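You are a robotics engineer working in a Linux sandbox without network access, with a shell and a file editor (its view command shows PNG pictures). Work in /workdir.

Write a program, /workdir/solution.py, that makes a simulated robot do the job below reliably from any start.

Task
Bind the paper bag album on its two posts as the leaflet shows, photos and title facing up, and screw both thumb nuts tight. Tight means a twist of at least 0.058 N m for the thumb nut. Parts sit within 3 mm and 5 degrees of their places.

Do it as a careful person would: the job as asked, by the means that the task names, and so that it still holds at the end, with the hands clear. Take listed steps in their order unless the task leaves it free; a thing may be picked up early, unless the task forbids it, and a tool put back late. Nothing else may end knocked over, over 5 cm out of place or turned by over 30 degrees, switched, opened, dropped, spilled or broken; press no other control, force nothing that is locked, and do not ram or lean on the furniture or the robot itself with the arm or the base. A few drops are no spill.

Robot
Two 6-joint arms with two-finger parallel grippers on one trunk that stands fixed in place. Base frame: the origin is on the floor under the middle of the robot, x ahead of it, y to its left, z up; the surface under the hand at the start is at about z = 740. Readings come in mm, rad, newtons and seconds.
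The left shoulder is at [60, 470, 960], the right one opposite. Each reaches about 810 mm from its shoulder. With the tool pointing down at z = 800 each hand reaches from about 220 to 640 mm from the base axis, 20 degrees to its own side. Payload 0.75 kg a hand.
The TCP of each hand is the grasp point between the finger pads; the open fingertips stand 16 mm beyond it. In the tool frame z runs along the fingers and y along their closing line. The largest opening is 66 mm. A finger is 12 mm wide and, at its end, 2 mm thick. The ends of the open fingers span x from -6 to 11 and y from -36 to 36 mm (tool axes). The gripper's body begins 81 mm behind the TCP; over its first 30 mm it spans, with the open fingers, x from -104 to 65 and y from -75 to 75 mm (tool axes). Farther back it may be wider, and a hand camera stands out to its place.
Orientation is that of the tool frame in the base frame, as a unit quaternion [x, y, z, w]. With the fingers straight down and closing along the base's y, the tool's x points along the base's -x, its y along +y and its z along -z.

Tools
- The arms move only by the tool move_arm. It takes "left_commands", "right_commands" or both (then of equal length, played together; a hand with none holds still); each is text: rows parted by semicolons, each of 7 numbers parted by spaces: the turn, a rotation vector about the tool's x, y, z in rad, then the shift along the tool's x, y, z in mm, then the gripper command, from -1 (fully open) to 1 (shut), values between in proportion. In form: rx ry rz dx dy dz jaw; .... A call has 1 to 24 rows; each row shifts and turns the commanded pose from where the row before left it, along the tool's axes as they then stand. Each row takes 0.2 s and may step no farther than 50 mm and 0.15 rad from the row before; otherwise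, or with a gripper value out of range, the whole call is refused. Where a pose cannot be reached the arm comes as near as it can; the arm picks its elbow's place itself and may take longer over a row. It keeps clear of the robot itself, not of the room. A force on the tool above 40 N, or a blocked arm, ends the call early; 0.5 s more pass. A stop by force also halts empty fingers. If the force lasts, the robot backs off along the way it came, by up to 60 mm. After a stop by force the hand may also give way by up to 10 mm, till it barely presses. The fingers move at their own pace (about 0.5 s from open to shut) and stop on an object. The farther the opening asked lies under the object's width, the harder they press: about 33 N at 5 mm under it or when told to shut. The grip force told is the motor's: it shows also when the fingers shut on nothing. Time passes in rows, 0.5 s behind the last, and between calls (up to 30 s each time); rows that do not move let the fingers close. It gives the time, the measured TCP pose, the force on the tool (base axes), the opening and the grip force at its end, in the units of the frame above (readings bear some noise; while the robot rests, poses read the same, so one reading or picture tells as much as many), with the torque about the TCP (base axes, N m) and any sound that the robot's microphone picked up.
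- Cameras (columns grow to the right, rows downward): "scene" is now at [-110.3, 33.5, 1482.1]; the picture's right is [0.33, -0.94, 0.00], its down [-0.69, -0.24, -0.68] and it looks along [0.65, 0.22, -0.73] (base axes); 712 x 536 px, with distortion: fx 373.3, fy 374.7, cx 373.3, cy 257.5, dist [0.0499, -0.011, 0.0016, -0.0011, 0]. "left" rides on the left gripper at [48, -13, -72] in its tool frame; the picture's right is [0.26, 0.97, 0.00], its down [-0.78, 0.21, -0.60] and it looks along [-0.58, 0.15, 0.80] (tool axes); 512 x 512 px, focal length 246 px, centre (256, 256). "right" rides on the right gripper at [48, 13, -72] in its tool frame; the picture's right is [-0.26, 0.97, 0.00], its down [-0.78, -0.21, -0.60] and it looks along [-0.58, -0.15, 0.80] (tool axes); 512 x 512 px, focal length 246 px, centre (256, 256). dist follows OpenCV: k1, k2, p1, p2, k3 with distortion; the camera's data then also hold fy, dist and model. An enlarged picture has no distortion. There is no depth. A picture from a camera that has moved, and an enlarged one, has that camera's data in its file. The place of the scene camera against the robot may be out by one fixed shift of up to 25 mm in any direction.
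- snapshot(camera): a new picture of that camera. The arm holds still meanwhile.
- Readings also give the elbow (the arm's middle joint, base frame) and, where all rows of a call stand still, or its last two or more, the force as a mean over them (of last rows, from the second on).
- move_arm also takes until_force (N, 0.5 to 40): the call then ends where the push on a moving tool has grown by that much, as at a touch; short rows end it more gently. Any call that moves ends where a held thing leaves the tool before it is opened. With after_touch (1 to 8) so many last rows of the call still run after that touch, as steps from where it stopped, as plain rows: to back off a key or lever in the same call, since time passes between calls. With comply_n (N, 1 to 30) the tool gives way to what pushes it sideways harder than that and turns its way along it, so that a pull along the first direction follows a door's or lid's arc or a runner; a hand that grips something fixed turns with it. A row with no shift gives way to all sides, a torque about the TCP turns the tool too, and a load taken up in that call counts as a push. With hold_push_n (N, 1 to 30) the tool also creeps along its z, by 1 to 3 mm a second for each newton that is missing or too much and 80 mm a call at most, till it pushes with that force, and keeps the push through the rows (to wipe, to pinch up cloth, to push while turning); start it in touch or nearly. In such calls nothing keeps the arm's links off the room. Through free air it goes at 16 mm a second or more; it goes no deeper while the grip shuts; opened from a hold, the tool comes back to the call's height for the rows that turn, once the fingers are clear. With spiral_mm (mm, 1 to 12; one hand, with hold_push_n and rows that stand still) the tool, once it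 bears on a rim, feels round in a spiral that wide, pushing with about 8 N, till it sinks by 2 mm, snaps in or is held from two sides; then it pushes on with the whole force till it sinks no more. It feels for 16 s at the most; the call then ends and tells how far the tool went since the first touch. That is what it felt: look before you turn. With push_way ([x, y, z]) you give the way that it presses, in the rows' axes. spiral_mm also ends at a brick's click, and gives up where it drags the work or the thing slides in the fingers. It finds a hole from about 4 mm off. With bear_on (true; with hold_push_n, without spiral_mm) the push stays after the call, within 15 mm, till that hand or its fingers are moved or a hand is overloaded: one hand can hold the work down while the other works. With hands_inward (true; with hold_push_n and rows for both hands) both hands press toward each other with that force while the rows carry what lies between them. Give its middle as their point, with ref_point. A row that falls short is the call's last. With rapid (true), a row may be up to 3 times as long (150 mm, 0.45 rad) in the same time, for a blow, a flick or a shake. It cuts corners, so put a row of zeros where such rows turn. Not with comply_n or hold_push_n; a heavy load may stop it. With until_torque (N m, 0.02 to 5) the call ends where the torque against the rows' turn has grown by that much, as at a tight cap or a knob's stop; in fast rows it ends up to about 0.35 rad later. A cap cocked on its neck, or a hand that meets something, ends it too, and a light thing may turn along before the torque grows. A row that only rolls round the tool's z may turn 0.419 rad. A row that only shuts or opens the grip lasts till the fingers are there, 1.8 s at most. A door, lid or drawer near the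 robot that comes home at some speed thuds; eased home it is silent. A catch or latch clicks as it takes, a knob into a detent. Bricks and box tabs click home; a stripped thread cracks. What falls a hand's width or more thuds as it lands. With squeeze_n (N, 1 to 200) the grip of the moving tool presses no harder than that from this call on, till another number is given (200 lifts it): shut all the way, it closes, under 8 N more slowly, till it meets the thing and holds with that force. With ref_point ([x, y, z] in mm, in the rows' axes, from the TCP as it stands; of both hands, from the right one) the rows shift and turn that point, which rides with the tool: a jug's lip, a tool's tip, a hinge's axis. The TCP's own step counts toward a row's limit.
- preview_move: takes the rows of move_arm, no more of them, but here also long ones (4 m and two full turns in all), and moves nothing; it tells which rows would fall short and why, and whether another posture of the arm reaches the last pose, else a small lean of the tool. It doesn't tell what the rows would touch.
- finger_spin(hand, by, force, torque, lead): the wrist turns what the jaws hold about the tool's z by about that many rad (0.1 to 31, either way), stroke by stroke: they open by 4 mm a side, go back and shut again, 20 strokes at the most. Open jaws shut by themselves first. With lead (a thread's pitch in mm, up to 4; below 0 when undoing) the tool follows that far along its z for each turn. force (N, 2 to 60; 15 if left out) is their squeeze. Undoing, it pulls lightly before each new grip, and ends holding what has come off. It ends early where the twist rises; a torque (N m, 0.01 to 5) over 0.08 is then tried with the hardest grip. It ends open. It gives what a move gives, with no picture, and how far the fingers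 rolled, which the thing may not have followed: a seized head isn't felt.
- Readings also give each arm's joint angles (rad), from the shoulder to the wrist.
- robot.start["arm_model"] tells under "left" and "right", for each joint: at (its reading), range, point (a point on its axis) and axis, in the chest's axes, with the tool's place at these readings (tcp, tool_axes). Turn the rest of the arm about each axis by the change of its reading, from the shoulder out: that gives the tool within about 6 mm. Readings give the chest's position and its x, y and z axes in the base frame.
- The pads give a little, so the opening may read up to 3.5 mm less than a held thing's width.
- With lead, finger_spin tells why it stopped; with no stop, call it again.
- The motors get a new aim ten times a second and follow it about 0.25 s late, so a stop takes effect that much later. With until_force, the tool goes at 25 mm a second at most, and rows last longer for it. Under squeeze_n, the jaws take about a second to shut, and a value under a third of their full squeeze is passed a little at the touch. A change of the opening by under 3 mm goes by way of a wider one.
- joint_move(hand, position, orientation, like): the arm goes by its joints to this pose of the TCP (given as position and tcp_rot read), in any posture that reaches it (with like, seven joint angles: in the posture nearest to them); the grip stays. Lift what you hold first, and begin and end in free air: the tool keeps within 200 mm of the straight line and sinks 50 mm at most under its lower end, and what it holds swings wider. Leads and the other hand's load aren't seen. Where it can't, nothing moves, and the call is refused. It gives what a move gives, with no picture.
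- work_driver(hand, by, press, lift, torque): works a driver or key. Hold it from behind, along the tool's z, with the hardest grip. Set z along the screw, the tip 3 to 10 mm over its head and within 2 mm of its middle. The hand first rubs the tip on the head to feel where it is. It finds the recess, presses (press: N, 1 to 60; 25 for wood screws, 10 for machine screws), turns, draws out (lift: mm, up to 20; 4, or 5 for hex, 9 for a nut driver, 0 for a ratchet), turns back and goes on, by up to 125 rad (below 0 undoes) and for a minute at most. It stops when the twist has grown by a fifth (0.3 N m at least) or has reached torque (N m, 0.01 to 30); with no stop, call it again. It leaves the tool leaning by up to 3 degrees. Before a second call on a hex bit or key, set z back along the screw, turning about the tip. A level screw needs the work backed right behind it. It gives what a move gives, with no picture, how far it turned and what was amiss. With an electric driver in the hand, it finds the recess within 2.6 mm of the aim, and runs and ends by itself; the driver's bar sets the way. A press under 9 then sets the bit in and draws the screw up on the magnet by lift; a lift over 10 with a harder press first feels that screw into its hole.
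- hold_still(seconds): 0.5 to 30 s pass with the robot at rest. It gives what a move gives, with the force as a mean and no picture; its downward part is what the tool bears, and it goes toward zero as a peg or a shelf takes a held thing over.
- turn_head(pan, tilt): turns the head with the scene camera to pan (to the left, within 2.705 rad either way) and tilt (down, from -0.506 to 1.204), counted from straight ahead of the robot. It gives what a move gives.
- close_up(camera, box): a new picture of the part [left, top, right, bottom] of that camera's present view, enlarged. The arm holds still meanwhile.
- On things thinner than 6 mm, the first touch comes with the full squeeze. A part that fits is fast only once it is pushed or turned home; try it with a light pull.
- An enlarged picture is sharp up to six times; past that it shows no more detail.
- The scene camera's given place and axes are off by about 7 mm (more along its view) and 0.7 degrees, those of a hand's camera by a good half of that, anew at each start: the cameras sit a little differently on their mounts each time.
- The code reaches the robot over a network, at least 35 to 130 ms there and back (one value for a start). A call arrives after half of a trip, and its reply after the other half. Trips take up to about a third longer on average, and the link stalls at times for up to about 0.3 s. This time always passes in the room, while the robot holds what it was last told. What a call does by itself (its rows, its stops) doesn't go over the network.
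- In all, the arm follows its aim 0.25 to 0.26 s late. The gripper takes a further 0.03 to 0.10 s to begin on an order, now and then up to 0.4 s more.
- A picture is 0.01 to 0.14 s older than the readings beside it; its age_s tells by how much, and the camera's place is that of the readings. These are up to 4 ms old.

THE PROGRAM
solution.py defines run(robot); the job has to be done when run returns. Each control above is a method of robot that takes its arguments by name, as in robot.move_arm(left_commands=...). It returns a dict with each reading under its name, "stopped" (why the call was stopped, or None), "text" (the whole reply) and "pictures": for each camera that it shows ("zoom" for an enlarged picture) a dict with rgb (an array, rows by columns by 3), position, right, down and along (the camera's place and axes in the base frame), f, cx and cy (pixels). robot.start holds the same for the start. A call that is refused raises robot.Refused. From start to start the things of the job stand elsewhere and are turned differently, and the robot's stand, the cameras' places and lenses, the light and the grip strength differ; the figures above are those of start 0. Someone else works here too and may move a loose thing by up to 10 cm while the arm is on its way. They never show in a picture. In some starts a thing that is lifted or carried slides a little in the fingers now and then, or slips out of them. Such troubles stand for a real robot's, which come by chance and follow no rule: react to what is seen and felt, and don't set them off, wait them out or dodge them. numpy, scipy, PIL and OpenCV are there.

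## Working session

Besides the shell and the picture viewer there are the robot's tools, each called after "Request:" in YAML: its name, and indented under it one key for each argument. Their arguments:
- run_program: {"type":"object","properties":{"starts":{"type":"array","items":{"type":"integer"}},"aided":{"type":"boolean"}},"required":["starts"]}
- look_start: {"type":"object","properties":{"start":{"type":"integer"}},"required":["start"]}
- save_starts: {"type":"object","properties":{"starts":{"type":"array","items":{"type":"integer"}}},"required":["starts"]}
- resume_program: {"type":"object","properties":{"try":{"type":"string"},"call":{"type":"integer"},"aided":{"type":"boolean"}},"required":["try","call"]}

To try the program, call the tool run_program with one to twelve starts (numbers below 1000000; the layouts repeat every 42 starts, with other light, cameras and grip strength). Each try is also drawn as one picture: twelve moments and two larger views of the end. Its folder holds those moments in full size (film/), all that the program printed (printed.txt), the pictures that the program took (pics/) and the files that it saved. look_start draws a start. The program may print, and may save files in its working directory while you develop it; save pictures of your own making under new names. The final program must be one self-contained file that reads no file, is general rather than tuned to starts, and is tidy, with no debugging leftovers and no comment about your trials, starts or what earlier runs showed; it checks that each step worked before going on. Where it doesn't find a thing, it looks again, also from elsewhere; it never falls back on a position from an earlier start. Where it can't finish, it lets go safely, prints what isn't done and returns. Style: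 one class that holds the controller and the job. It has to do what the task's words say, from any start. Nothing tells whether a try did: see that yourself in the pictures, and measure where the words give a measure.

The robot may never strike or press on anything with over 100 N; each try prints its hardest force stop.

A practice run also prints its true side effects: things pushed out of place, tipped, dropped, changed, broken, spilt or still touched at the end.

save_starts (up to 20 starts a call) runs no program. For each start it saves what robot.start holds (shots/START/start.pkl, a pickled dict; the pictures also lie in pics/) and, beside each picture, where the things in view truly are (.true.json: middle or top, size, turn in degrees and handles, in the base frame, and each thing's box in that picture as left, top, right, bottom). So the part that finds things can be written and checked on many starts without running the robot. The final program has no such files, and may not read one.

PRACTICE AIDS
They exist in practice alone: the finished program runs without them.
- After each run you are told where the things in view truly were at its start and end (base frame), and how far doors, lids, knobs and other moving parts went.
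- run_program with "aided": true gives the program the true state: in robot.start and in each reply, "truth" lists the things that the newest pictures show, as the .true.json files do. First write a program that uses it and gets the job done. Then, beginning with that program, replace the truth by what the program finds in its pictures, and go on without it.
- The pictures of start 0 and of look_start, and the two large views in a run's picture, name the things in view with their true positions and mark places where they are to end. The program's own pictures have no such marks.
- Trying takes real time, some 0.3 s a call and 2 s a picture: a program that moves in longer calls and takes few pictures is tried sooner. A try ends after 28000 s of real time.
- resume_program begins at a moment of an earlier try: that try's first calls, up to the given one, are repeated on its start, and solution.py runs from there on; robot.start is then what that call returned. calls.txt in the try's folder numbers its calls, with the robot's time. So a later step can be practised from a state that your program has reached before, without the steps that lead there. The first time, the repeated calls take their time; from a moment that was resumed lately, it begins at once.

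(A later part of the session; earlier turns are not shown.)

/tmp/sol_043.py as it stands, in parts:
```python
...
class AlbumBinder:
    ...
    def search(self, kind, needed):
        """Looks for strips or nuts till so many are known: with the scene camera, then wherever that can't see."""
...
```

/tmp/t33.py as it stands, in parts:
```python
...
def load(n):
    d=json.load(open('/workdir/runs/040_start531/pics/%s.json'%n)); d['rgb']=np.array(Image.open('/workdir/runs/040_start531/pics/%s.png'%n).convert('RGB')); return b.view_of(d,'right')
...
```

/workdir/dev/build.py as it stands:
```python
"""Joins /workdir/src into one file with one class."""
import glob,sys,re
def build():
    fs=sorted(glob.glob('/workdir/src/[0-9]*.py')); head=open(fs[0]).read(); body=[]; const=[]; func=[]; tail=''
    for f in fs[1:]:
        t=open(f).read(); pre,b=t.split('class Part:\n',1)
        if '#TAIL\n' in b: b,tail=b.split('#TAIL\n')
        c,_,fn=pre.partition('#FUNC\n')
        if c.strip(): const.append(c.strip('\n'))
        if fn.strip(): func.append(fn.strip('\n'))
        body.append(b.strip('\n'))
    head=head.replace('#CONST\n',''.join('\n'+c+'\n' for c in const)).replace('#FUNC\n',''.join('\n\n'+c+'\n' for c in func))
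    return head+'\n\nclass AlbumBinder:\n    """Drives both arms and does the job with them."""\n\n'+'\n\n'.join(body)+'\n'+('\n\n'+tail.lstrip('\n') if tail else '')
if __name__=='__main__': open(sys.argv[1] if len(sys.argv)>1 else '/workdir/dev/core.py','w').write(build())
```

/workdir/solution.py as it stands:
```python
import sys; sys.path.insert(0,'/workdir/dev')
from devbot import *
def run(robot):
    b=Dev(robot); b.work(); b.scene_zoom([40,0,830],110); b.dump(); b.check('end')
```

Request:
run_program:
  starts: [698,713,705,682,714,716,720,725,728,732,737,743]
  aided: true

```text
start 698: the program ran to its end; ended at 1311 s after 674 calls; force stops 0; side effects: none; picture: runs/045_start698/film.png
truly, at the start (base frame, mm): paper bag page middle [521.0, -155.0, 819.0], turned -180.0 degrees; spacer strip middle [360.0, 262.0, 760.0], turned -60.0 degrees; paper bag page middle [347.0, -155.0, 819.0], turned -180.0 degrees; spacer strip middle [328.0, 98.0, 760.0], turned 149.0 degrees; paper bag page middle [463.0, -155.0, 819.0], turned -180.0 degrees; spacer strip middle [510.0, 297.0, 760.0], turned 25.0 degrees; paper bag page middle [405.0, -155.0, 819.0], turned -180.0 degrees; spacer strip middle [588.0, 384.0, 760.0], turned 177.0 degrees; floral front cover middle [582.0, -155.0, 822.0], turned -21.0 degrees; thumb nut middle [364.0, -75.0, 765.0], turned -6.0 degrees; thumb nut middle [576.0, 181.0, 765.0], turned -120.0 degrees; post-bound back cover middle [505.0, 80.0, 826.0], turned -90.0 degrees; binding project board middle [465.0, 80.0, 774.0], turned -90.0 degrees
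truly, at the end (base frame, mm): paper bag page middle [507.0, 80.0, 810.0], turned -89.0 degrees; spacer strip middle [506.0, 132.0, 820.0], turned -89.0 degrees; paper bag page middle [507.0, 80.0, 818.0], turned -89.0 degrees; spacer strip middle [506.0, 131.0, 812.0], turned 91.0 degrees; paper bag page middle [507.0, 80.0, 826.0], turned -89.0 degrees; spacer strip middle [507.0, 132.0, 828.0], turned -89.0 degrees; paper bag page middle [505.0, 80.0, 834.0], turned -90.0 degrees; spacer strip middle [506.0, 132.0, 836.0], turned -90.0 degrees; floral front cover middle [506.0, 81.0, 840.0], turned -90.0 degrees; thumb nut middle [541.0, 132.0, 848.0], turned -167.0 degrees; thumb nut middle [471.0, 132.0, 848.0], turned 1.0 degrees

start 713: the program ran to its end; ended at 1231 s after 674 calls; force stops 0; side effects: none; picture: runs/045_start713/film.png
truly, at the start (base frame, mm): paper bag page middle [521.0, -255.0, 819.0], turned -180.0 degrees; spacer strip middle [370.0, 129.0, 760.0], turned 114.0 degrees; paper bag page middle [347.0, -255.0, 819.0], turned -180.0 degrees; spacer strip middle [318.0, 248.0, 760.0], turned 4.0 degrees; paper bag page middle [463.0, -255.0, 819.0], turned -180.0 degrees; spacer strip middle [375.0, -6.0, 760.0], turned 124.0 degrees; paper bag page middle [405.0, -255.0, 819.0], turned -180.0 degrees; spacer strip middle [521.0, 240.0, 760.0], turned 141.0 degrees; floral front cover middle [582.0, -255.0, 822.0], turned -22.0 degrees; thumb nut middle [334.0, 57.0, 765.0], turned -74.0 degrees; thumb nut middle [353.0, 307.0, 765.0], turned -90.0 degrees; post-bound back cover middle [505.0, -20.0, 826.0], turned -90.0 degrees; binding project board middle [465.0, -20.0, 774.0], turned -90.0 degrees
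truly, at the end (base frame, mm): paper bag page middle [507.0, -21.0, 810.0], turned -89.0 degrees; spacer strip middle [506.0, 32.0, 812.0], turned -90.0 degrees; paper bag page middle [506.0, -20.0, 818.0], turned -90.0 degrees; spacer strip middle [507.0, 32.0, 820.0], turned -90.0 degrees; paper bag page middle [506.0, -20.0, 826.0], turned -91.0 degrees; spacer strip middle [506.0, 31.0, 836.0], turned 89.0 degrees; paper bag page middle [505.0, -20.0, 834.0], turned -91.0 degrees; spacer strip middle [507.0, 31.0, 828.0], turned 90.0 degrees; floral front cover middle [506.0, -20.0, 840.0], turned -91.0 degrees; thumb nut middle [541.0, 31.0, 848.0], turned 136.0 degrees; thumb nut middle [471.0, 32.0, 848.0], turned -99.0 degrees; cloth middle [674.0, 483.0, 746.0], its own corners [[536.0, 585.0, 743.0], [535.0, 378.0, 745.0], [825.0, 403.0, 741.0], [812.0, 541.0, 741.0]], 59% lying open

start 705: the program ran to its end; ended at 1449 s after 744 calls; force stops 0; side effects: none; picture: runs/045_start705/film.png
truly, at the start (base frame, mm): paper bag page middle [571.0, -255.0, 819.0], turned -180.0 degrees; spacer strip middle [372.0, 114.0, 760.0], turned -165.0 degrees; paper bag page middle [397.0, -255.0, 819.0], turned -180.0 degrees; spacer strip middle [510.0, 88.0, 760.0], turned -115.0 degrees; paper bag page middle [513.0, -255.0, 819.0], turned -180.0 degrees; spacer strip middle [492.0, 265.0, 760.0], turned 177.0 degrees; paper bag page middle [455.0, -255.0, 819.0], turned -180.0 degrees; spacer strip middle [665.0, 232.0, 760.0], turned -3.0 degrees; floral front cover middle [632.0, -255.0, 822.0], turned -23.0 degrees; thumb nut middle [429.0, -96.0, 765.0], turned -52.0 degrees; thumb nut middle [427.0, 116.0, 765.0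], turned 120.0 degrees; post-bound back cover middle [555.0, -20.0, 826.0], turned -90.0 degrees; binding project board middle [515.0, -20.0, 774.0], turned -90.0 degrees
truly, at the end (base frame, mm): paper bag page middle [554.0, -19.0, 810.0], turned -91.0 degrees; spacer strip middle [555.0, 33.0, 828.0], turned 90.0 degrees; paper bag page middle [555.0, -20.0, 818.0], turned -89.0 degrees; spacer strip middle [554.0, 33.0, 820.0], turned -90.0 degrees; paper bag page middle [554.0, -19.0, 826.0], turned -91.0 degrees; spacer strip middle [556.0, 32.0, 812.0], turned -91.0 degrees; paper bag page middle [554.0, -19.0, 834.0], turned -90.0 degrees; spacer strip middle [554.0, 33.0, 836.0], turned 90.0 degrees; floral front cover middle [554.0, -19.0, 840.0], turned -90.0 degrees; thumb nut middle [520.0, 32.0, 848.0], turned 39.0 degrees; thumb nut middle [590.0, 32.0, 848.0], turned 144.0 degrees

start 682: the program ran to its end; ended at 1290 s after 717 calls; force stops 0; side effects: none; picture: runs/045_start682/film.png
truly, at the start (base frame, mm): paper bag page middle [471.0, -105.0, 819.0], turned -180.0 degrees; spacer strip middle [328.0, 115.0, 760.0], turned 128.0 degrees; paper bag page middle [297.0, -105.0, 819.0], turned -180.0 degrees; spacer strip middle [307.0, 214.0, 760.0], turned 138.0 degrees; paper bag page middle [413.0, -105.0, 819.0], turned -180.0 degrees; spacer strip middle [498.0, 427.0, 760.0], turned -178.0 degrees; paper bag page middle [355.0, -105.0, 819.0], turned -180.0 degrees; spacer strip middle [322.0, 433.0, 760.0], turned 70.0 degrees; floral front cover middle [532.0, -105.0, 822.0], turned -20.0 degrees; thumb nut middle [289.0, 326.0, 765.0], turned 58.0 degrees; post-bound back cover middle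 [455.0, 130.0, 826.0], turned -90.0 degrees; binding project board middle [415.0, 130.0, 774.0], turned -90.0 degrees
truly, at the end (base frame, mm): paper bag page middle [456.0, 130.0, 810.0], turned -90.0 degrees; spacer strip middle [456.0, 182.0, 812.0], turned 90.0 degrees; paper bag page middle [456.0, 130.0, 818.0], turned -90.0 degrees; spacer strip middle [457.0, 182.0, 820.0], turned -90.0 degrees; paper bag page middle [456.0, 130.0, 826.0], turned -91.0 degrees; spacer strip middle [457.0, 182.0, 836.0], turned 90.0 degrees; paper bag page middle [456.0, 130.0, 834.0], turned -90.0 degrees; spacer strip middle [457.0, 182.0, 828.0], turned -90.0 degrees; floral front cover middle [457.0, 130.0, 840.0], turned -90.0 degrees; thumb nut middle [492.0, 181.0, 848.0], turned 24.0 degrees; thumb nut middle [422.0, 181.0, 848.0], turned -156.0 degrees; cloth middle [624.0, 633.0, 746.0], its own corners [[486.0, 735.0, 743.0], [485.0, 528.0, 745.0], [775.0, 553.0, 741.0], [762.0, 691.0, 741.0]], 59% lying open

start 714: the program ran to its end; ended at 1243 s after 674 calls; force stops 0; side effects: none; picture: runs/045_start714/film.png
truly, at the start (base frame, mm): paper bag page middle [521.0, -55.0, 819.0], turned -180.0 degrees; spacer strip middle [541.0, 306.0, 760.0], turned -132.0 degrees; paper bag page middle [347.0, -55.0, 819.0], turned -180.0 degrees; spacer strip middle [349.0, 260.0, 760.0], turned -75.0 degrees; paper bag page middle [463.0, -55.0, 819.0], turned -180.0 degrees; spacer strip middle [400.0, 401.0, 760.0], turned -74.0 degrees; paper bag page middle [405.0, -55.0, 819.0], turned -180.0 degrees; spacer strip middle [520.0, 486.0, 770.0], turned -90.0 degrees; floral front cover middle [582.0, -55.0, 822.0],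 turned -22.0 degrees; thumb nut middle [527.0, 52.0, 765.0], turned -136.0 degrees; thumb nut middle [388.0, 97.0, 765.0], turned 17.0 degrees; post-bound back cover middle [505.0, 180.0, 826.0], turned -90.0 degrees; binding project board middle [465.0, 180.0, 774.0], turned -90.0 degrees
truly, at the end (base frame, mm): paper bag page middle [507.0, 180.0, 810.0], turned -90.0 degrees; spacer strip middle [507.0, 232.0, 836.0], turned -90.0 degrees; paper bag page middle [507.0, 180.0, 818.0], turned -90.0 degrees; spacer strip middle [506.0, 232.0, 812.0], turned 90.0 degrees; paper bag page middle [507.0, 180.0, 826.0], turned -90.0 degrees; spacer strip middle [508.0, 231.0, 820.0], turned 91.0 degrees; paper bag page middle [506.0, 180.0, 834.0], turned -90.0 degrees; spacer strip middle [508.0, 232.0, 828.0], turned 90.0 degrees; floral front cover middle [507.0, 180.0, 840.0], turned -90.0 degrees; thumb nut middle [472.0, 231.0, 848.0], turned -106.0 degrees; thumb nut middle [542.0, 231.0, 848.0], turned 55.0 degrees; post-bound back cover middle [507.0, 179.0, 826.0], turned -90.0 degrees

start 716: the program ran to its end; ended at 1237 s after 690 calls; force stops 0; side effects: none; picture: runs/045_start716/film.png
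truly, at the start (base frame, mm): paper bag page middle [471.0, -105.0, 819.0], turned -180.0 degrees; spacer strip middle [283.0, 202.0, 760.0], turned -172.0 degrees; paper bag page middle [297.0, -105.0, 819.0], turned -180.0 degrees; spacer strip middle [470.0, 342.0, 770.0], turned -90.0 degrees; paper bag page middle [413.0, -105.0, 819.0], turned -180.0 degrees; spacer strip middle [510.0, 229.0, 760.0], turned 88.0 degrees; paper bag page middle [355.0, -105.0, 819.0], turned -180.0 degrees; spacer strip middle [319.0, 429.0, 760.0], turned 92.0 degrees; floral front cover middle [532.0, -105.0, 822.0], turned -18.0 degrees; thumb nut middle [553.0, 389.0, 765.0], turned 135.0 degrees; thumb nut middle [342.0, 128.0, 765.0], turned -147.0 degrees; post-bound back cover middle [455.0, 130.0, 826.0], turned -90.0 degrees; binding project board middle [415.0, 130.0, 774.0], turned -90.0 degrees
truly, at the end (base frame, mm): paper bag page middle [457.0, 129.0, 810.0], turned -90.0 degrees; spacer strip middle [457.0, 181.0, 812.0], turned 90.0 degrees; paper bag page middle [458.0, 129.0, 818.0], turned -90.0 degrees; spacer strip middle [456.0, 182.0, 820.0], turned 90.0 degrees; paper bag page middle [457.0, 130.0, 826.0], turned -90.0 degrees; spacer strip middle [458.0, 182.0, 836.0], turned -90.0 degrees; paper bag page middle [458.0, 130.0, 834.0], turned -90.0 degrees; spacer strip middle [457.0, 182.0, 828.0], turned -90.0 degrees; floral front cover middle [458.0, 130.0, 840.0], turned -90.0 degrees; thumb nut middle [422.0, 181.0, 848.0], turned 114.0 degrees; thumb nut middle [492.0, 181.0, 848.0], turned -75.0 degrees; cloth middle [624.0, 633.0, 746.0], its own corners [[486.0, 735.0, 743.0], [485.0, 528.0, 745.0], [775.0, 553.0, 741.0], [762.0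, 691.0, 741.0]], 59% lying open

start 720: the program ran to its end; ended at 1288 s after 713 calls; force stops 0; side effects: none; picture: runs/045_start720/film.png
truly, at the start (base frame, mm): paper bag page middle [571.0, -205.0, 819.0], turned -180.0 degrees; spacer strip middle [634.0, -86.0, 760.0], turned 131.0 degrees; paper bag page middle [397.0, -205.0, 819.0], turned -180.0 degrees; spacer strip middle [442.0, 327.0, 760.0], turned -33.0 degrees; paper bag page middle [513.0, -205.0, 819.0], turned -180.0 degrees; spacer strip middle [627.0, 167.0, 760.0], turned -87.0 degrees; paper bag page middle [455.0, -205.0, 819.0], turned -180.0 degrees; spacer strip middle [570.0, 336.0, 770.0], turned -90.0 degrees; floral front cover middle [632.0, -205.0, 822.0], turned -19.0 degrees; thumb nut middle [389.0, 244.0, 765.0], turned -2.0 degrees; thumb nut middle [525.0, 158.0, 765.0], turned -19.0 degrees; post-bound back cover middle [555.0, 30.0, 826.0], turned -90.0 degrees; binding project board middle [515.0, 30.0, 774.0], turned -90.0 degrees
truly, at the end (base frame, mm): paper bag page middle [556.0, 29.0, 810.0], turned -90.0 degrees; spacer strip middle [555.0, 82.0, 836.0], turned -90.0 degrees; paper bag page middle [556.0, 29.0, 818.0], turned -90.0 degrees; spacer strip middle [556.0, 82.0, 812.0], turned -92.0 degrees; paper bag page middle [556.0, 29.0, 826.0], turned -90.0 degrees; spacer strip middle [556.0, 82.0, 820.0], turned -90.0 degrees; paper bag page middle [556.0, 30.0, 834.0], turned -90.0 degrees; spacer strip middle [556.0, 82.0, 828.0], turned -90.0 degrees; floral front cover middle [554.0, 30.0, 840.0], turned -91.0 degrees; thumb nut middle [591.0, 82.0, 848.0], turned -47.0 degrees; thumb nut middle [521.0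, 82.0, 848.0], turned 92.0 degrees

start 725: the program ran to its end; ended at 1261 s after 681 calls; force stops 0; side effects: none; picture: runs/045_start725/film.png
truly, at the start (base frame, mm): paper bag page middle [521.0, -55.0, 819.0], turned -180.0 degrees; spacer strip middle [434.0, 336.0, 760.0], turned 167.0 degrees; paper bag page middle [347.0, -55.0, 819.0], turned -180.0 degrees; spacer strip middle [344.0, 308.0, 760.0], turned 71.0 degrees; paper bag page middle [463.0, -55.0, 819.0], turned -180.0 degrees; spacer strip middle [613.0, 413.0, 760.0], turned 5.0 degrees; paper bag page middle [405.0, -55.0, 819.0], turned -180.0 degrees; spacer strip middle [530.0, 311.0, 760.0], turned -2.0 degrees; floral front cover middle [582.0, -55.0, 822.0], turned -24.0 degrees; thumb nut middle [381.0, 157.0, 765.0], turned 23.0 degrees; thumb nut middle [394.0, 89.0, 765.0], turned 86.0 degrees; post-bound back cover middle [505.0, 180.0, 826.0], turned -90.0 degrees; binding project board middle [465.0, 180.0, 774.0], turned -90.0 degrees
truly, at the end (base frame, mm): paper bag page middle [506.0, 180.0, 810.0], turned -90.0 degrees; spacer strip middle [506.0, 232.0, 820.0], turned 91.0 degrees; paper bag page middle [505.0, 181.0, 818.0], turned -90.0 degrees; spacer strip middle [507.0, 233.0, 828.0], turned -90.0 degrees; paper bag page middle [506.0, 181.0, 826.0], turned -90.0 degrees; spacer strip middle [507.0, 233.0, 836.0], turned 90.0 degrees; paper bag page middle [505.0, 181.0, 834.0], turned -90.0 degrees; spacer strip middle [505.0, 232.0, 812.0], turned -90.0 degrees; floral front cover middle [507.0, 181.0, 840.0], turned -90.0 degrees; thumb nut middle [471.0, 232.0, 848.0], turned 27.0 degrees; thumb nut middle [541.0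, 232.0, 848.0], turned -167.0 degrees; post-bound back cover middle [506.0, 180.0, 826.0], turned -90.0 degrees

start 728: the program ran to its end; ended at 1353 s after 691 calls; force stops 0; side effects: none; picture: runs/045_start728/film.png
truly, at the start (base frame, mm): paper bag page middle [521.0, -305.0, 819.0], turned -180.0 degrees; spacer strip middle [593.0, -199.0, 760.0], turned 60.0 degrees; paper bag page middle [347.0, -305.0, 819.0], turned -180.0 degrees; spacer strip middle [379.0, 90.0, 760.0], turned 88.0 degrees; paper bag page middle [463.0, -305.0, 819.0], turned -180.0 degrees; spacer strip middle [381.0, -4.0, 760.0], turned -90.0 degrees; paper bag page middle [405.0, -305.0, 819.0], turned -180.0 degrees; spacer strip middle [363.0, 166.0, 760.0], turned -20.0 degrees; floral front cover middle [582.0, -305.0, 822.0], turned -21.0 degrees; thumb nut middle [362.0, -47.0, 765.0], turned -149.0 degrees; thumb nut middle [558.0, 65.0, 765.0], turned -122.0 degrees; post-bound back cover middle [505.0, -70.0, 826.0], turned -90.0 degrees; binding project board middle [465.0, -70.0, 774.0], turned -90.0 degrees
truly, at the end (base frame, mm): paper bag page middle [505.0, -69.0, 810.0], turned -91.0 degrees; spacer strip middle [504.0, -17.0, 836.0], turned -91.0 degrees; paper bag page middle [506.0, -69.0, 818.0], turned -90.0 degrees; spacer strip middle [505.0, -17.0, 828.0], turned 89.0 degrees; paper bag page middle [504.0, -69.0, 826.0], turned -90.0 degrees; spacer strip middle [505.0, -17.0, 812.0], turned -91.0 degrees; paper bag page middle [504.0, -69.0, 834.0], turned -91.0 degrees; spacer strip middle [505.0, -17.0, 820.0], turned -90.0 degrees; floral front cover middle [504.0, -69.0, 840.0], turned -91.0 degrees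; thumb nut middle [540.0, -17.0, 848.0], turned -57.0 degrees; thumb nut middle [470.0, -17.0, 848.0], turned -132.0 degrees

start 732: the program ran to its end; ended at 1335 s after 716 calls; force stops 0; side effects: none; picture: runs/045_start732/film.png
truly, at the start (base frame, mm): paper bag page middle [521.0, -255.0, 819.0], turned -180.0 degrees; spacer strip middle [346.0, -44.0, 760.0], turned 124.0 degrees; paper bag page middle [347.0, -255.0, 819.0], turned -180.0 degrees; spacer strip middle [376.0, 86.0, 760.0], turned 146.0 degrees; paper bag page middle [463.0, -255.0, 819.0], turned -180.0 degrees; spacer strip middle [383.0, 294.0, 760.0], turned 101.0 degrees; paper bag page middle [405.0, -255.0, 819.0], turned -180.0 degrees; spacer strip middle [549.0, 255.0, 760.0], turned 5.0 degrees; floral front cover middle [582.0, -255.0, 822.0], turned -18.0 degrees; thumb nut middle [543.0, 98.0, 765.0], turned -1.0 degrees; thumb nut middle [455.0, 207.0, 765.0], turned 65.0 degrees; post-bound back cover middle [505.0, -20.0, 826.0], turned -90.0 degrees; binding project board middle [465.0, -20.0, 774.0], turned -90.0 degrees
truly, at the end (base frame, mm): paper bag page middle [505.0, -20.0, 810.0], turned -90.0 degrees; spacer strip middle [506.0, 33.0, 828.0], turned -90.0 degrees; paper bag page middle [505.0, -20.0, 818.0], turned -90.0 degrees; spacer strip middle [506.0, 33.0, 812.0], turned 90.0 degrees; paper bag page middle [506.0, -19.0, 826.0], turned -90.0 degrees; spacer strip middle [505.0, 33.0, 820.0], turned -90.0 degrees; paper bag page middle [506.0, -19.0, 834.0], turned -90.0 degrees; spacer strip middle [506.0, 33.0, 836.0], turned 90.0 degrees; floral front cover middle [504.0, -21.0, 840.0], turned -90.0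 degrees; thumb nut middle [470.0, 32.0, 848.0], turned 77.0 degrees; thumb nut middle [540.0, 32.0, 848.0], turned 135.0 degrees; cloth middle [674.0, 483.0, 746.0], its own corners [[536.0, 585.0, 743.0], [535.0, 378.0, 745.0], [825.0, 403.0, 741.0], [812.0, 541.0, 741.0]], 59% lying open

start 737: the program ran to its end; ended at 1244 s after 676 calls; force stops 0; side effects: none; picture: runs/045_start737/film.png
truly, at the start (base frame, mm): paper bag page middle [521.0, -205.0, 819.0], turned -180.0 degrees; spacer strip middle [549.0, 165.0, 760.0], turned -171.0 degrees; paper bag page middle [347.0, -205.0, 819.0], turned -180.0 degrees; spacer strip middle [336.0, 178.0, 760.0], turned -140.0 degrees; paper bag page middle [463.0, -205.0, 819.0], turned -180.0 degrees; spacer strip middle [426.0, 358.0, 760.0], turned -75.0 degrees; paper bag page middle [405.0, -205.0, 819.0], turned -180.0 degrees; spacer strip middle [431.0, 223.0, 760.0], turned -180.0 degrees; floral front cover middle [582.0, -205.0, 822.0], turned -22.0 degrees; thumb nut middle [405.0, 116.0, 765.0], turned -107.0 degrees; thumb nut middle [344.0, 65.0, 765.0], turned -80.0 degrees; post-bound back cover middle [505.0, 30.0, 826.0], turned -90.0 degrees; binding project board middle [465.0, 30.0, 774.0], turned -90.0 degrees
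truly, at the end (base frame, mm): paper bag page middle [506.0, 29.0, 810.0], turned -90.0 degrees; spacer strip middle [505.0, 81.0, 836.0], turned -89.0 degrees; paper bag page middle [506.0, 29.0, 818.0], turned -90.0 degrees; spacer strip middle [506.0, 81.0, 812.0], turned 90.0 degrees; paper bag page middle [505.0, 29.0, 826.0], turned -91.0 degrees; spacer strip middle [505.0, 81.0, 828.0], turned 91.0 degrees; paper bag page middle [506.0, 29.0, 834.0], turned -89.0 degrees; spacer strip middle [506.0, 82.0, 820.0], turned 90.0 degrees; floral front cover middle [505.0, 30.0, 840.0], turned -90.0 degrees; thumb nut middle [470.0, 81.0, 848.0], turned -79.0 degrees; thumb nut middle [540.0, 81.0, 848.0], turned 159.0 degrees

start 743: the program ran to its end; ended at 1274 s after 690 calls; force stops 0; side effects: none; picture: runs/045_start743/film.png
truly, at the start (base frame, mm): paper bag page middle [521.0, -155.0, 819.0], turned -180.0 degrees; spacer strip middle [412.0, 1.0, 760.0], turned 165.0 degrees; paper bag page middle [347.0, -155.0, 819.0], turned -180.0 degrees; spacer strip middle [404.0, 175.0, 760.0], turned -24.0 degrees; paper bag page middle [463.0, -155.0, 819.0], turned -180.0 degrees; spacer strip middle [412.0, 371.0, 760.0], turned 89.0 degrees; paper bag page middle [405.0, -155.0, 819.0], turned -180.0 degrees; spacer strip middle [334.0, 285.0, 760.0], turned -167.0 degrees; floral front cover middle [582.0, -155.0, 822.0], turned -19.0 degrees; thumb nut middle [404.0, 99.0, 765.0], turned 90.0 degrees; thumb nut middle [541.0, 411.0, 765.0], turned 12.0 degrees; post-bound back cover middle [505.0, 80.0, 826.0], turned -90.0 degrees; binding project board middle [465.0, 80.0, 774.0], turned -90.0 degrees
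truly, at the end (base frame, mm): paper bag page middle [507.0, 80.0, 810.0], turned -90.0 degrees; spacer strip middle [506.0, 131.0, 836.0], turned -90.0 degrees; paper bag page middle [507.0, 80.0, 818.0], turned -90.0 degrees; spacer strip middle [505.0, 132.0, 812.0], turned -91.0 degrees; paper bag page middle [505.0, 80.0, 826.0], turned -90.0 degrees; spacer strip middle [506.0, 132.0, 828.0], turned -90.0 degrees; paper bag page middle [505.0, 80.0, 834.0], turned -90.0 degrees; spacer strip middle [507.0, 131.0, 820.0], turned 90.0 degrees; floral front cover middle [506.0, 80.0, 840.0], turned -90.0 degrees; thumb nut middle [541.0, 131.0, 848.0], turned -178.0 degrees; thumb nut middle [471.0, 132.0, 848.0], turned 3.0 degrees
```

```bash
cd /workdir; cp /tmp/sol_043.py solution.py
grep -H "TROUBLE\|NOT THERE\|MISSED\|STOP\|SOUND\|REFUSED" runs/045_*/out.txt | cut -c1-170
cat > dev/strokes.py <<'E'
import re,glob,sys,numpy as np
for f in sorted(glob.glob('runs/%s_*/out.txt'%sys.argv[1])):
    cur=None; out=[]
    for l in open(f):
        if ' stroke ' in l: cur=[l.split('stroke')[1].split('[')[0].strip(),[]]; out.append(cur)
        m=re.search(r'(light|hard) (True|False) \[(.*?)\] Tz (.*) Fz (\S+) (.*)',l)
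        if m: cur[1].append((m[1],np.array(m[3].split(),float),eval(m[4]),float(m[5]),eval(m[6]),m[2]))
    for name,s in out:
        li=[v for v in s if v[0]=='light']; ha=[v for v in s if v[0]=='hard']; e=np.array([v[1] for v in s])
        print(f[14:17],name.ljust(9),len(li),len(ha),'xy %.1f'%np.hypot(*e[:,:2].T).max(),'z %.1f'%e[:,2].max(),'stuck lights',sum(v[5]=='True' for v in li),'Tz',[max(v[2]) for v in ha][-4:],'free %.2f'%np.median([v[2] for v in li]),[v[4] and v[4][0] for v in (li[-1:]+ha)][-4:])
E
python3 dev/strokes.py 045
```

```text
runs/045_start682/out.txt:259   NOT THERE
runs/045_start732/out.txt:182 STOP stopped in row 5 (left hand): the held thing left the tool; the commanded pose is now the measured one t: 279.2 | left_position: [369.7
runs/045_start732/out.txt:185   MISSED
runs/045_start732/out.txt:249 STOP stopped in row 4 (left hand): the held thing left the tool; the commanded pose is now the measured one t: 379.1 | left_position: [537.0
runs/045_start732/out.txt:252   MISSED
682 left 90   28 3 xy 1.2 z -1.4 stuck lights 2 Tz [0.44, 0.46, 0.48] free 0.03 [(841.0, 24.0), (841.0, 24.0), (841.0, 25.0), (841.0, 24.0)]
682 left 90   28 3 xy 1.3 z -2.1 stuck lights 2 Tz [0.44, 0.45, 0.44] free 0.10 [(841.0, -156.0), (841.0, -156.0), (841.0, -156.0), (841.0, -156.0)]
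698 left 90   28 3 xy 1.5 z -2.2 stuck lights 1 Tz [0.34, 0.36, 0.35] free 0.09 [(841.0, 177.0), (841.0, 177.0), (841.0, 177.0), (841.0, 177.0)]
698 left 90   28 3 xy 1.4 z -1.9 stuck lights 2 Tz [0.37, 0.35, 0.38] free 0.03 [(841.0, -2.0), (841.0, -3.0), (841.0, -1.0), (841.0, -1.0)]
705 left 65   39 4 xy 1.1 z -0.9 stuck lights 15 Tz [0.15, 0.4, 0.37, 0.39] free 0.13 [(841.0, 136.0), (841.0, 136.0), (841.0, 136.0), (841.0, 136.0)]
705 left 90   28 3 xy 2.4 z -1.6 stuck lights 2 Tz [0.27, 0.28, 0.3] free 0.10 [(841.0, 39.0), (841.0, 39.0), (841.0, 39.0), (841.0, 39.0)]
713 left 90   28 3 xy 1.2 z -1.0 stuck lights 1 Tz [0.21, 0.21, 0.19] free 0.12 [(841.0, 131.0), (841.0, 131.0), (841.0, 131.0), (841.0, 131.0)]
713 left 90   28 3 xy 2.0 z -1.8 stuck lights 2 Tz [0.25, 0.2, 0.21] free 0.08 [(841.0, -99.0), (841.0, -99.0), (841.0, -99.0), (841.0, -99.0)]
714 left 90   28 3 xy 1.6 z -1.8 stuck lights 2 Tz [0.29, 0.32, 0.32] free 0.02 [(841.0, 54.0), (841.0, 54.0), (841.0, 54.0), (841.0, 54.0)]
714 left 90   28 3 xy 1.9 z -2.5 stuck lights 2 Tz [0.45, 0.43, 0.42] free 0.11 [(841.0, -106.0), (841.0, -106.0), (841.0, -106.0), (841.0, -106.0)]
716 left 90   28 3 xy 2.1 z -1.5 stuck lights 2 Tz [0.36, 0.53, 0.4] free 0.04 [(841.0, -82.0), (841.0, -82.0), (841.0, -82.0), (841.0, -82.0)]
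716 left 90   28 3 xy 2.1 z -2.0 stuck lights 1 Tz [0.36, 0.33, 0.41] free 0.11 [(841.0, 114.0), (841.0, 114.0), (841.0, 114.0), (841.0, 114.0)]
720 left 90   28 3 xy 1.3 z -0.7 stuck lights 1 Tz [0.33, 0.38, 0.28] free 0.12 [(841.0, -49.0), (841.0, -49.0), (841.0, -49.0), (841.0, -49.0)]
720 left 90   28 3 xy 2.0 z -2.0 stuck lights 1 Tz [0.27, 0.3, 0.31] free 0.07 [(841.0, 92.0), (841.0, 92.0), (841.0, 92.0), (841.0, 92.0)]
725 left 90   28 3 xy 1.4 z -1.6 stuck lights 1 Tz [0.35, 0.36, 0.34] free 0.02 [(841.0, -172.0), (841.0, -172.0), (841.0, -172.0), (841.0, -172.0)]
725 left 90   28 3 xy 1.9 z -2.6 stuck lights 0 Tz [0.48, 0.39, 0.51] free 0.13 [(841.0, 27.0), (841.0, 27.0), (841.0, 27.0), (841.0, 27.0)]
728 right 90  28 3 xy 2.1 z -1.3 stuck lights 1 Tz [0.27, 0.27, 0.27] free 0.10 [(841.0, -59.0), (841.0, -60.0), (841.0, -59.0), (841.0, -59.0)]
728 right 90  28 3 xy 1.9 z -2.4 stuck lights 2 Tz [0.32, 0.31, 0.34] free 0.08 [(841.0, -132.0), (841.0, -132.0), (841.0, -132.0), (841.0, -132.0)]
732 left 90   28 3 xy 2.5 z -0.8 stuck lights 2 Tz [0.31, 0.33, 0.31] free 0.10 [(841.0, 126.0), (841.0, 126.0), (841.0, 126.0), (841.0, 126.0)]
732 left 90   28 4 xy 1.7 z -2.0 stuck lights 2 Tz [0.33, 0.34, 0.37, 0.32] free 0.08 [(841.0, 78.0), (841.0, 77.0), (841.0, 77.0), (841.0, 77.0)]
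737 left 90   28 3 xy 2.1 z -1.8 stuck lights 3 Tz [0.28, 0.3, 0.3] free 0.09 [(841.0, 125.0), (841.0, 125.0), (841.0, 125.0), (841.0, 125.0)]
737 left 90   28 3 xy 1.9 z -2.0 stuck lights 2 Tz [0.31, 0.29, 0.3] free 0.05 [(841.0, -80.0), (841.0, -77.0), (841.0, -75.0), (841.0, -79.0)]
743 left 90   28 3 xy 2.2 z -1.3 stuck lights 0 Tz [0.27, 0.3, 0.28] free 0.09 [(841.0, 179.0), (841.0, 179.0), (841.0, 179.0), (841.0, 179.0)]
743 left 90   28 3 xy 1.8 z -2.2 stuck lights 2 Tz [0.39, 0.47, 0.47] free 0.03 [(841.0, 2.0), (841.0, 3.0), (841.0, 3.0), (841.0, 3.0)]
```

```bash
cd /workdir; python3 - <<'E'
import pickle,glob,numpy as np
for f in sorted(glob.glob('runs/045_*/log.pkl')):
    L=pickle.load(open(f,'rb'))
    g=[];T=[]
    for i,(n,c,k,r,a) in enumerate(L):
        if k.get('squeeze_n')==200 and n>250:
            h='left' if 'left_commands' in k else 'right'
            g.append(r[h+'_gripper_force']); T.append([L[i+j][3][h+'_ft_torque'][2] for j in (0,1,2,3,4)])
    T=np.array(T); print(f[14:17],'grip',max(g),'Tz first nut',T[1],'second',T[-1])
E
awk '$1>=170 && $1<=200' runs/045_start732/out.txt | cut -c1-150; awk '/stroke left 65/{f=1} f' runs/045_start705/out.txt | sed -n '20,50p' | cut -c1-120
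```

```text
682 grip 33.1 Tz first nut [0.08 0.21 0.44 0.28 0.08] second [-0.01  0.07  0.21  0.44  0.14]
698 grip 33.2 Tz first nut [-0.07  0.23  0.04  0.34 -0.01] second [-0.12  0.26  0.23  0.38 -0.04]
705 grip 33.1 Tz first nut [0.16 0.15 0.03 0.15 0.05] second [ 0.17  0.19  0.27  0.3  -0.02]
713 grip 20.3 Tz first nut [0.27 0.19 0.15 0.21 0.  ] second [0.07 0.09 0.09 0.21 0.02]
714 grip 33.0 Tz first nut [0.11 0.17 0.28 0.29 0.06] second [-0.07  0.08  0.21  0.42  0.05]
716 grip 23.3 Tz first nut [0.09 0.22 0.26 0.36 0.09] second [-0.11  0.07  0.19  0.41  0.09]
720 grip 33.3 Tz first nut [0.37 0.31 0.07 0.33 0.  ] second [-0.05  0.04  0.31  0.28  0.  ]
725 grip 33.2 Tz first nut [-0.01  0.26  0.22  0.35 -0.08] second [-0.06  0.24  0.13  0.51 -0.01]
728 grip 33.4 Tz first nut [0.14 0.2  0.03 0.27 0.  ] second [0.12 0.03 0.34 0.23 0.04]
732 grip 33.2 Tz first nut [0.05 0.22 0.11 0.31 0.01] second [-0.04  0.25  0.05  0.32 -0.02]
737 grip 28.3 Tz first nut [0.01 0.25 0.01 0.28 0.01] second [ 0.04  0.09  0.3   0.24 -0.02]
743 grip 25.3 Tz first nut [0.08 0.18 0.09 0.27 0.03] second [0.17 0.34 0.26 0.47 0.11]
172   jaws 27.02 -> 26.9 0.0 dt 2.5
175 look left True 0.5 [-0.12 -0.33  0.23]
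176   loose fit 0.83 share 0.93 [-118.56  -23.46  760.  ] moved [0.49 0.58 0.  ] 0.0
177   settle 0.24 in 0
179   settle 0.76 in 1
181   jaws 0 -> 18.4 12.0 dt 1.1
182 STOP stopped in row 5 (left hand): the held thing left the tool; the commanded pose is now the measured one t: 279.2 | left_position: [369.7, -23.
183   DRAGGED [-1.64  1.54  5.09] 0.0
184   jaws 27.02 -> 26.9 0.0 dt 1.0
185   MISSED
185   TRUTH page[39, -1, 810] y-90 t0; strip[-119, -25, 760] y129 t0; page[39, 0, 818] y-91 t0; strip[41, 52, 812] y90 t0; page[39, 0, 826] y-90 t0; s
189   survey s[-119, -25, 760] n[-10, 227, 764] n[77, 118, 764] s[85, 275, 760]
189   plan strip12 left 9.0 final [-118.9   -24.55  760.  ] tool [-0.32 -0.26 -0.91] skew 0.00
190   jaws 23.0 -> 23.0 0.1 dt 3.0
192 look left True -0.3 [ 0.14  0.26 -0.23]
193   loose fit 0.71 share 0.93 [-119.23  -24.55  760.  ] moved [-0.33  0.    0.  ] 0.0
194   settle 1.40 in 0
195   settle 0.35 in 0
197   jaws 0 -> 15.2 11.8 dt 1.2
388   light False [ 0.32 -0.59 -0.94] Tz 0.13 Fz 3.7 [(844.0, 110.0)]
392   light False [ 0.25 -0.73 -1.34] Tz 0.09 Fz 3.0 [(844.0, 38.0)]
396   light False [ 0.44 -0.39 -1.34] Tz 0.09 Fz 4.8 [(844.0, -22.0)]
402   light False [ 0.63 -0.56 -0.95] Tz 0.14 Fz 3.7 [(844.0, -94.0)]
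406   light False [ 0.13 -0.35 -1.01] Tz 0.06 Fz 4.7 [(844.0, -156.0)]
410   light False [-0.01 -0.47 -1.  ] Tz 0.14 Fz 4.2 [(843.0, 137.0)]
416   light True [ 0.41 -0.08 -1.12] Tz 0.11 Fz 4.4 [(843.0, 82.0)]
420   light False [ 0.26  0.06 -1.16] Tz 0.13 Fz 3.9 [(843.0, 22.0)]
424   light True [ 0.72 -0.28 -1.  ] Tz 0.15 Fz 5.2 [(843.0, -51.0)]
430   light False [ 0.73 -0.5  -1.03] Tz 0.13 Fz 3.9 [(843.0, -112.0)]
434   light True [ 0.6  -0.1  -1.15] Tz 0.14 Fz 4.7 [(843.0, 175.0)]
438   light False [ 0.67 -0.49 -1.1 ] Tz 0.13 Fz 5.0 [(843.0, 116.0)]
444   light True [ 0.8  -0.43 -1.11] Tz 0.1 Fz 4.0 [(842.0, 41.0)]
448   light True [ 0.82 -0.48 -1.09] Tz 0.09 Fz 4.1 [(842.0, -8.0)]
452   light False [ 0.87 -0.6  -1.36] Tz 0.1 Fz 3.9 [(842.0, -71.0)]
458   light False [ 0.64 -0.74 -1.17] Tz 0.14 Fz 5.1 [(842.0, -141.0)]
462   light False [ 0.58 -0.57 -1.28] Tz 0.1 Fz 4.0 [(842.0, 156.0)]
466   light False [-0.09 -0.09 -1.2 ] Tz 0.14 Fz 3.4 [(842.0, 86.0)]
472   light True [ 0.39 -0.43 -1.33] Tz 0.14 Fz 3.7 [(842.0, 37.0)]
476   light True [ 0.45 -0.33 -1.29] Tz 0.11 Fz 4.1 [(842.0, -7.0)]
480   light True [ 0.72 -0.78 -1.34] Tz 0.11 Fz 4.6 [(841.0, -52.0)]
486   light True [ 0.88 -0.12 -1.42] Tz 0.13 Fz 3.0 [(841.0, -96.0)]
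490   light True [ 0.54 -0.28 -1.5 ] Tz 0.15 Fz 4.7 [(841.0, -142.0)]
494   light True [ 0.05  0.01 -1.67] Tz 0.18 Fz 3.9 [(841.0, 170.0)]
504   hard False [ 0.61 -0.47 -1.6 ] Tz [0.15, 0.03, 0.15] Fz 5.7 [(841.0, 136.0)]
514   hard True [ 0.63  0.07 -1.65] Tz [0.4, 0.29, 0.15] Fz 4.0 [(841.0, 136.0)]
524   hard True [ 0.42 -0.47 -1.69] Tz [0.37, 0.24, 0.13] Fz 4.0 [(841.0, 136.0)]
534   hard True [ 0.55 -0.34 -1.66] Tz [0.39, 0.23, 0.1] Fz 3.9 [(841.0, 136.0)]
535   jaws 27 -> 26.7 0.1 dt 0.8
540 look left True 1.5 [-0.74  0.16 -0.34]
541   nut height 847.7245290276583 [0.43]
```

```bash
cd /workdir; python3 dev/build.py /tmp/sol_045.py; cp -r src /tmp/src_045; cat dev/front.py; cp dev/front.py solution.py
```

```text
import sys; sys.path.insert(0,'/workdir/dev')
from devbot import *
class Front(Dev):
    def screw_nut(s,index,turns):
        s.plan_stroke(np.r_[s.posts[index,:2],GRIPPED],['post%d'%index,'stack']); return True
    def nut_height(s,i):
        h=super().nut_height(i); return h if h is None or h>STARTED+2.5 else SEATED
def run(robot):
    b=Front(robot); b.work(); b.scene_zoom([40,0,830],110); b.dump(); b.check('end')
```

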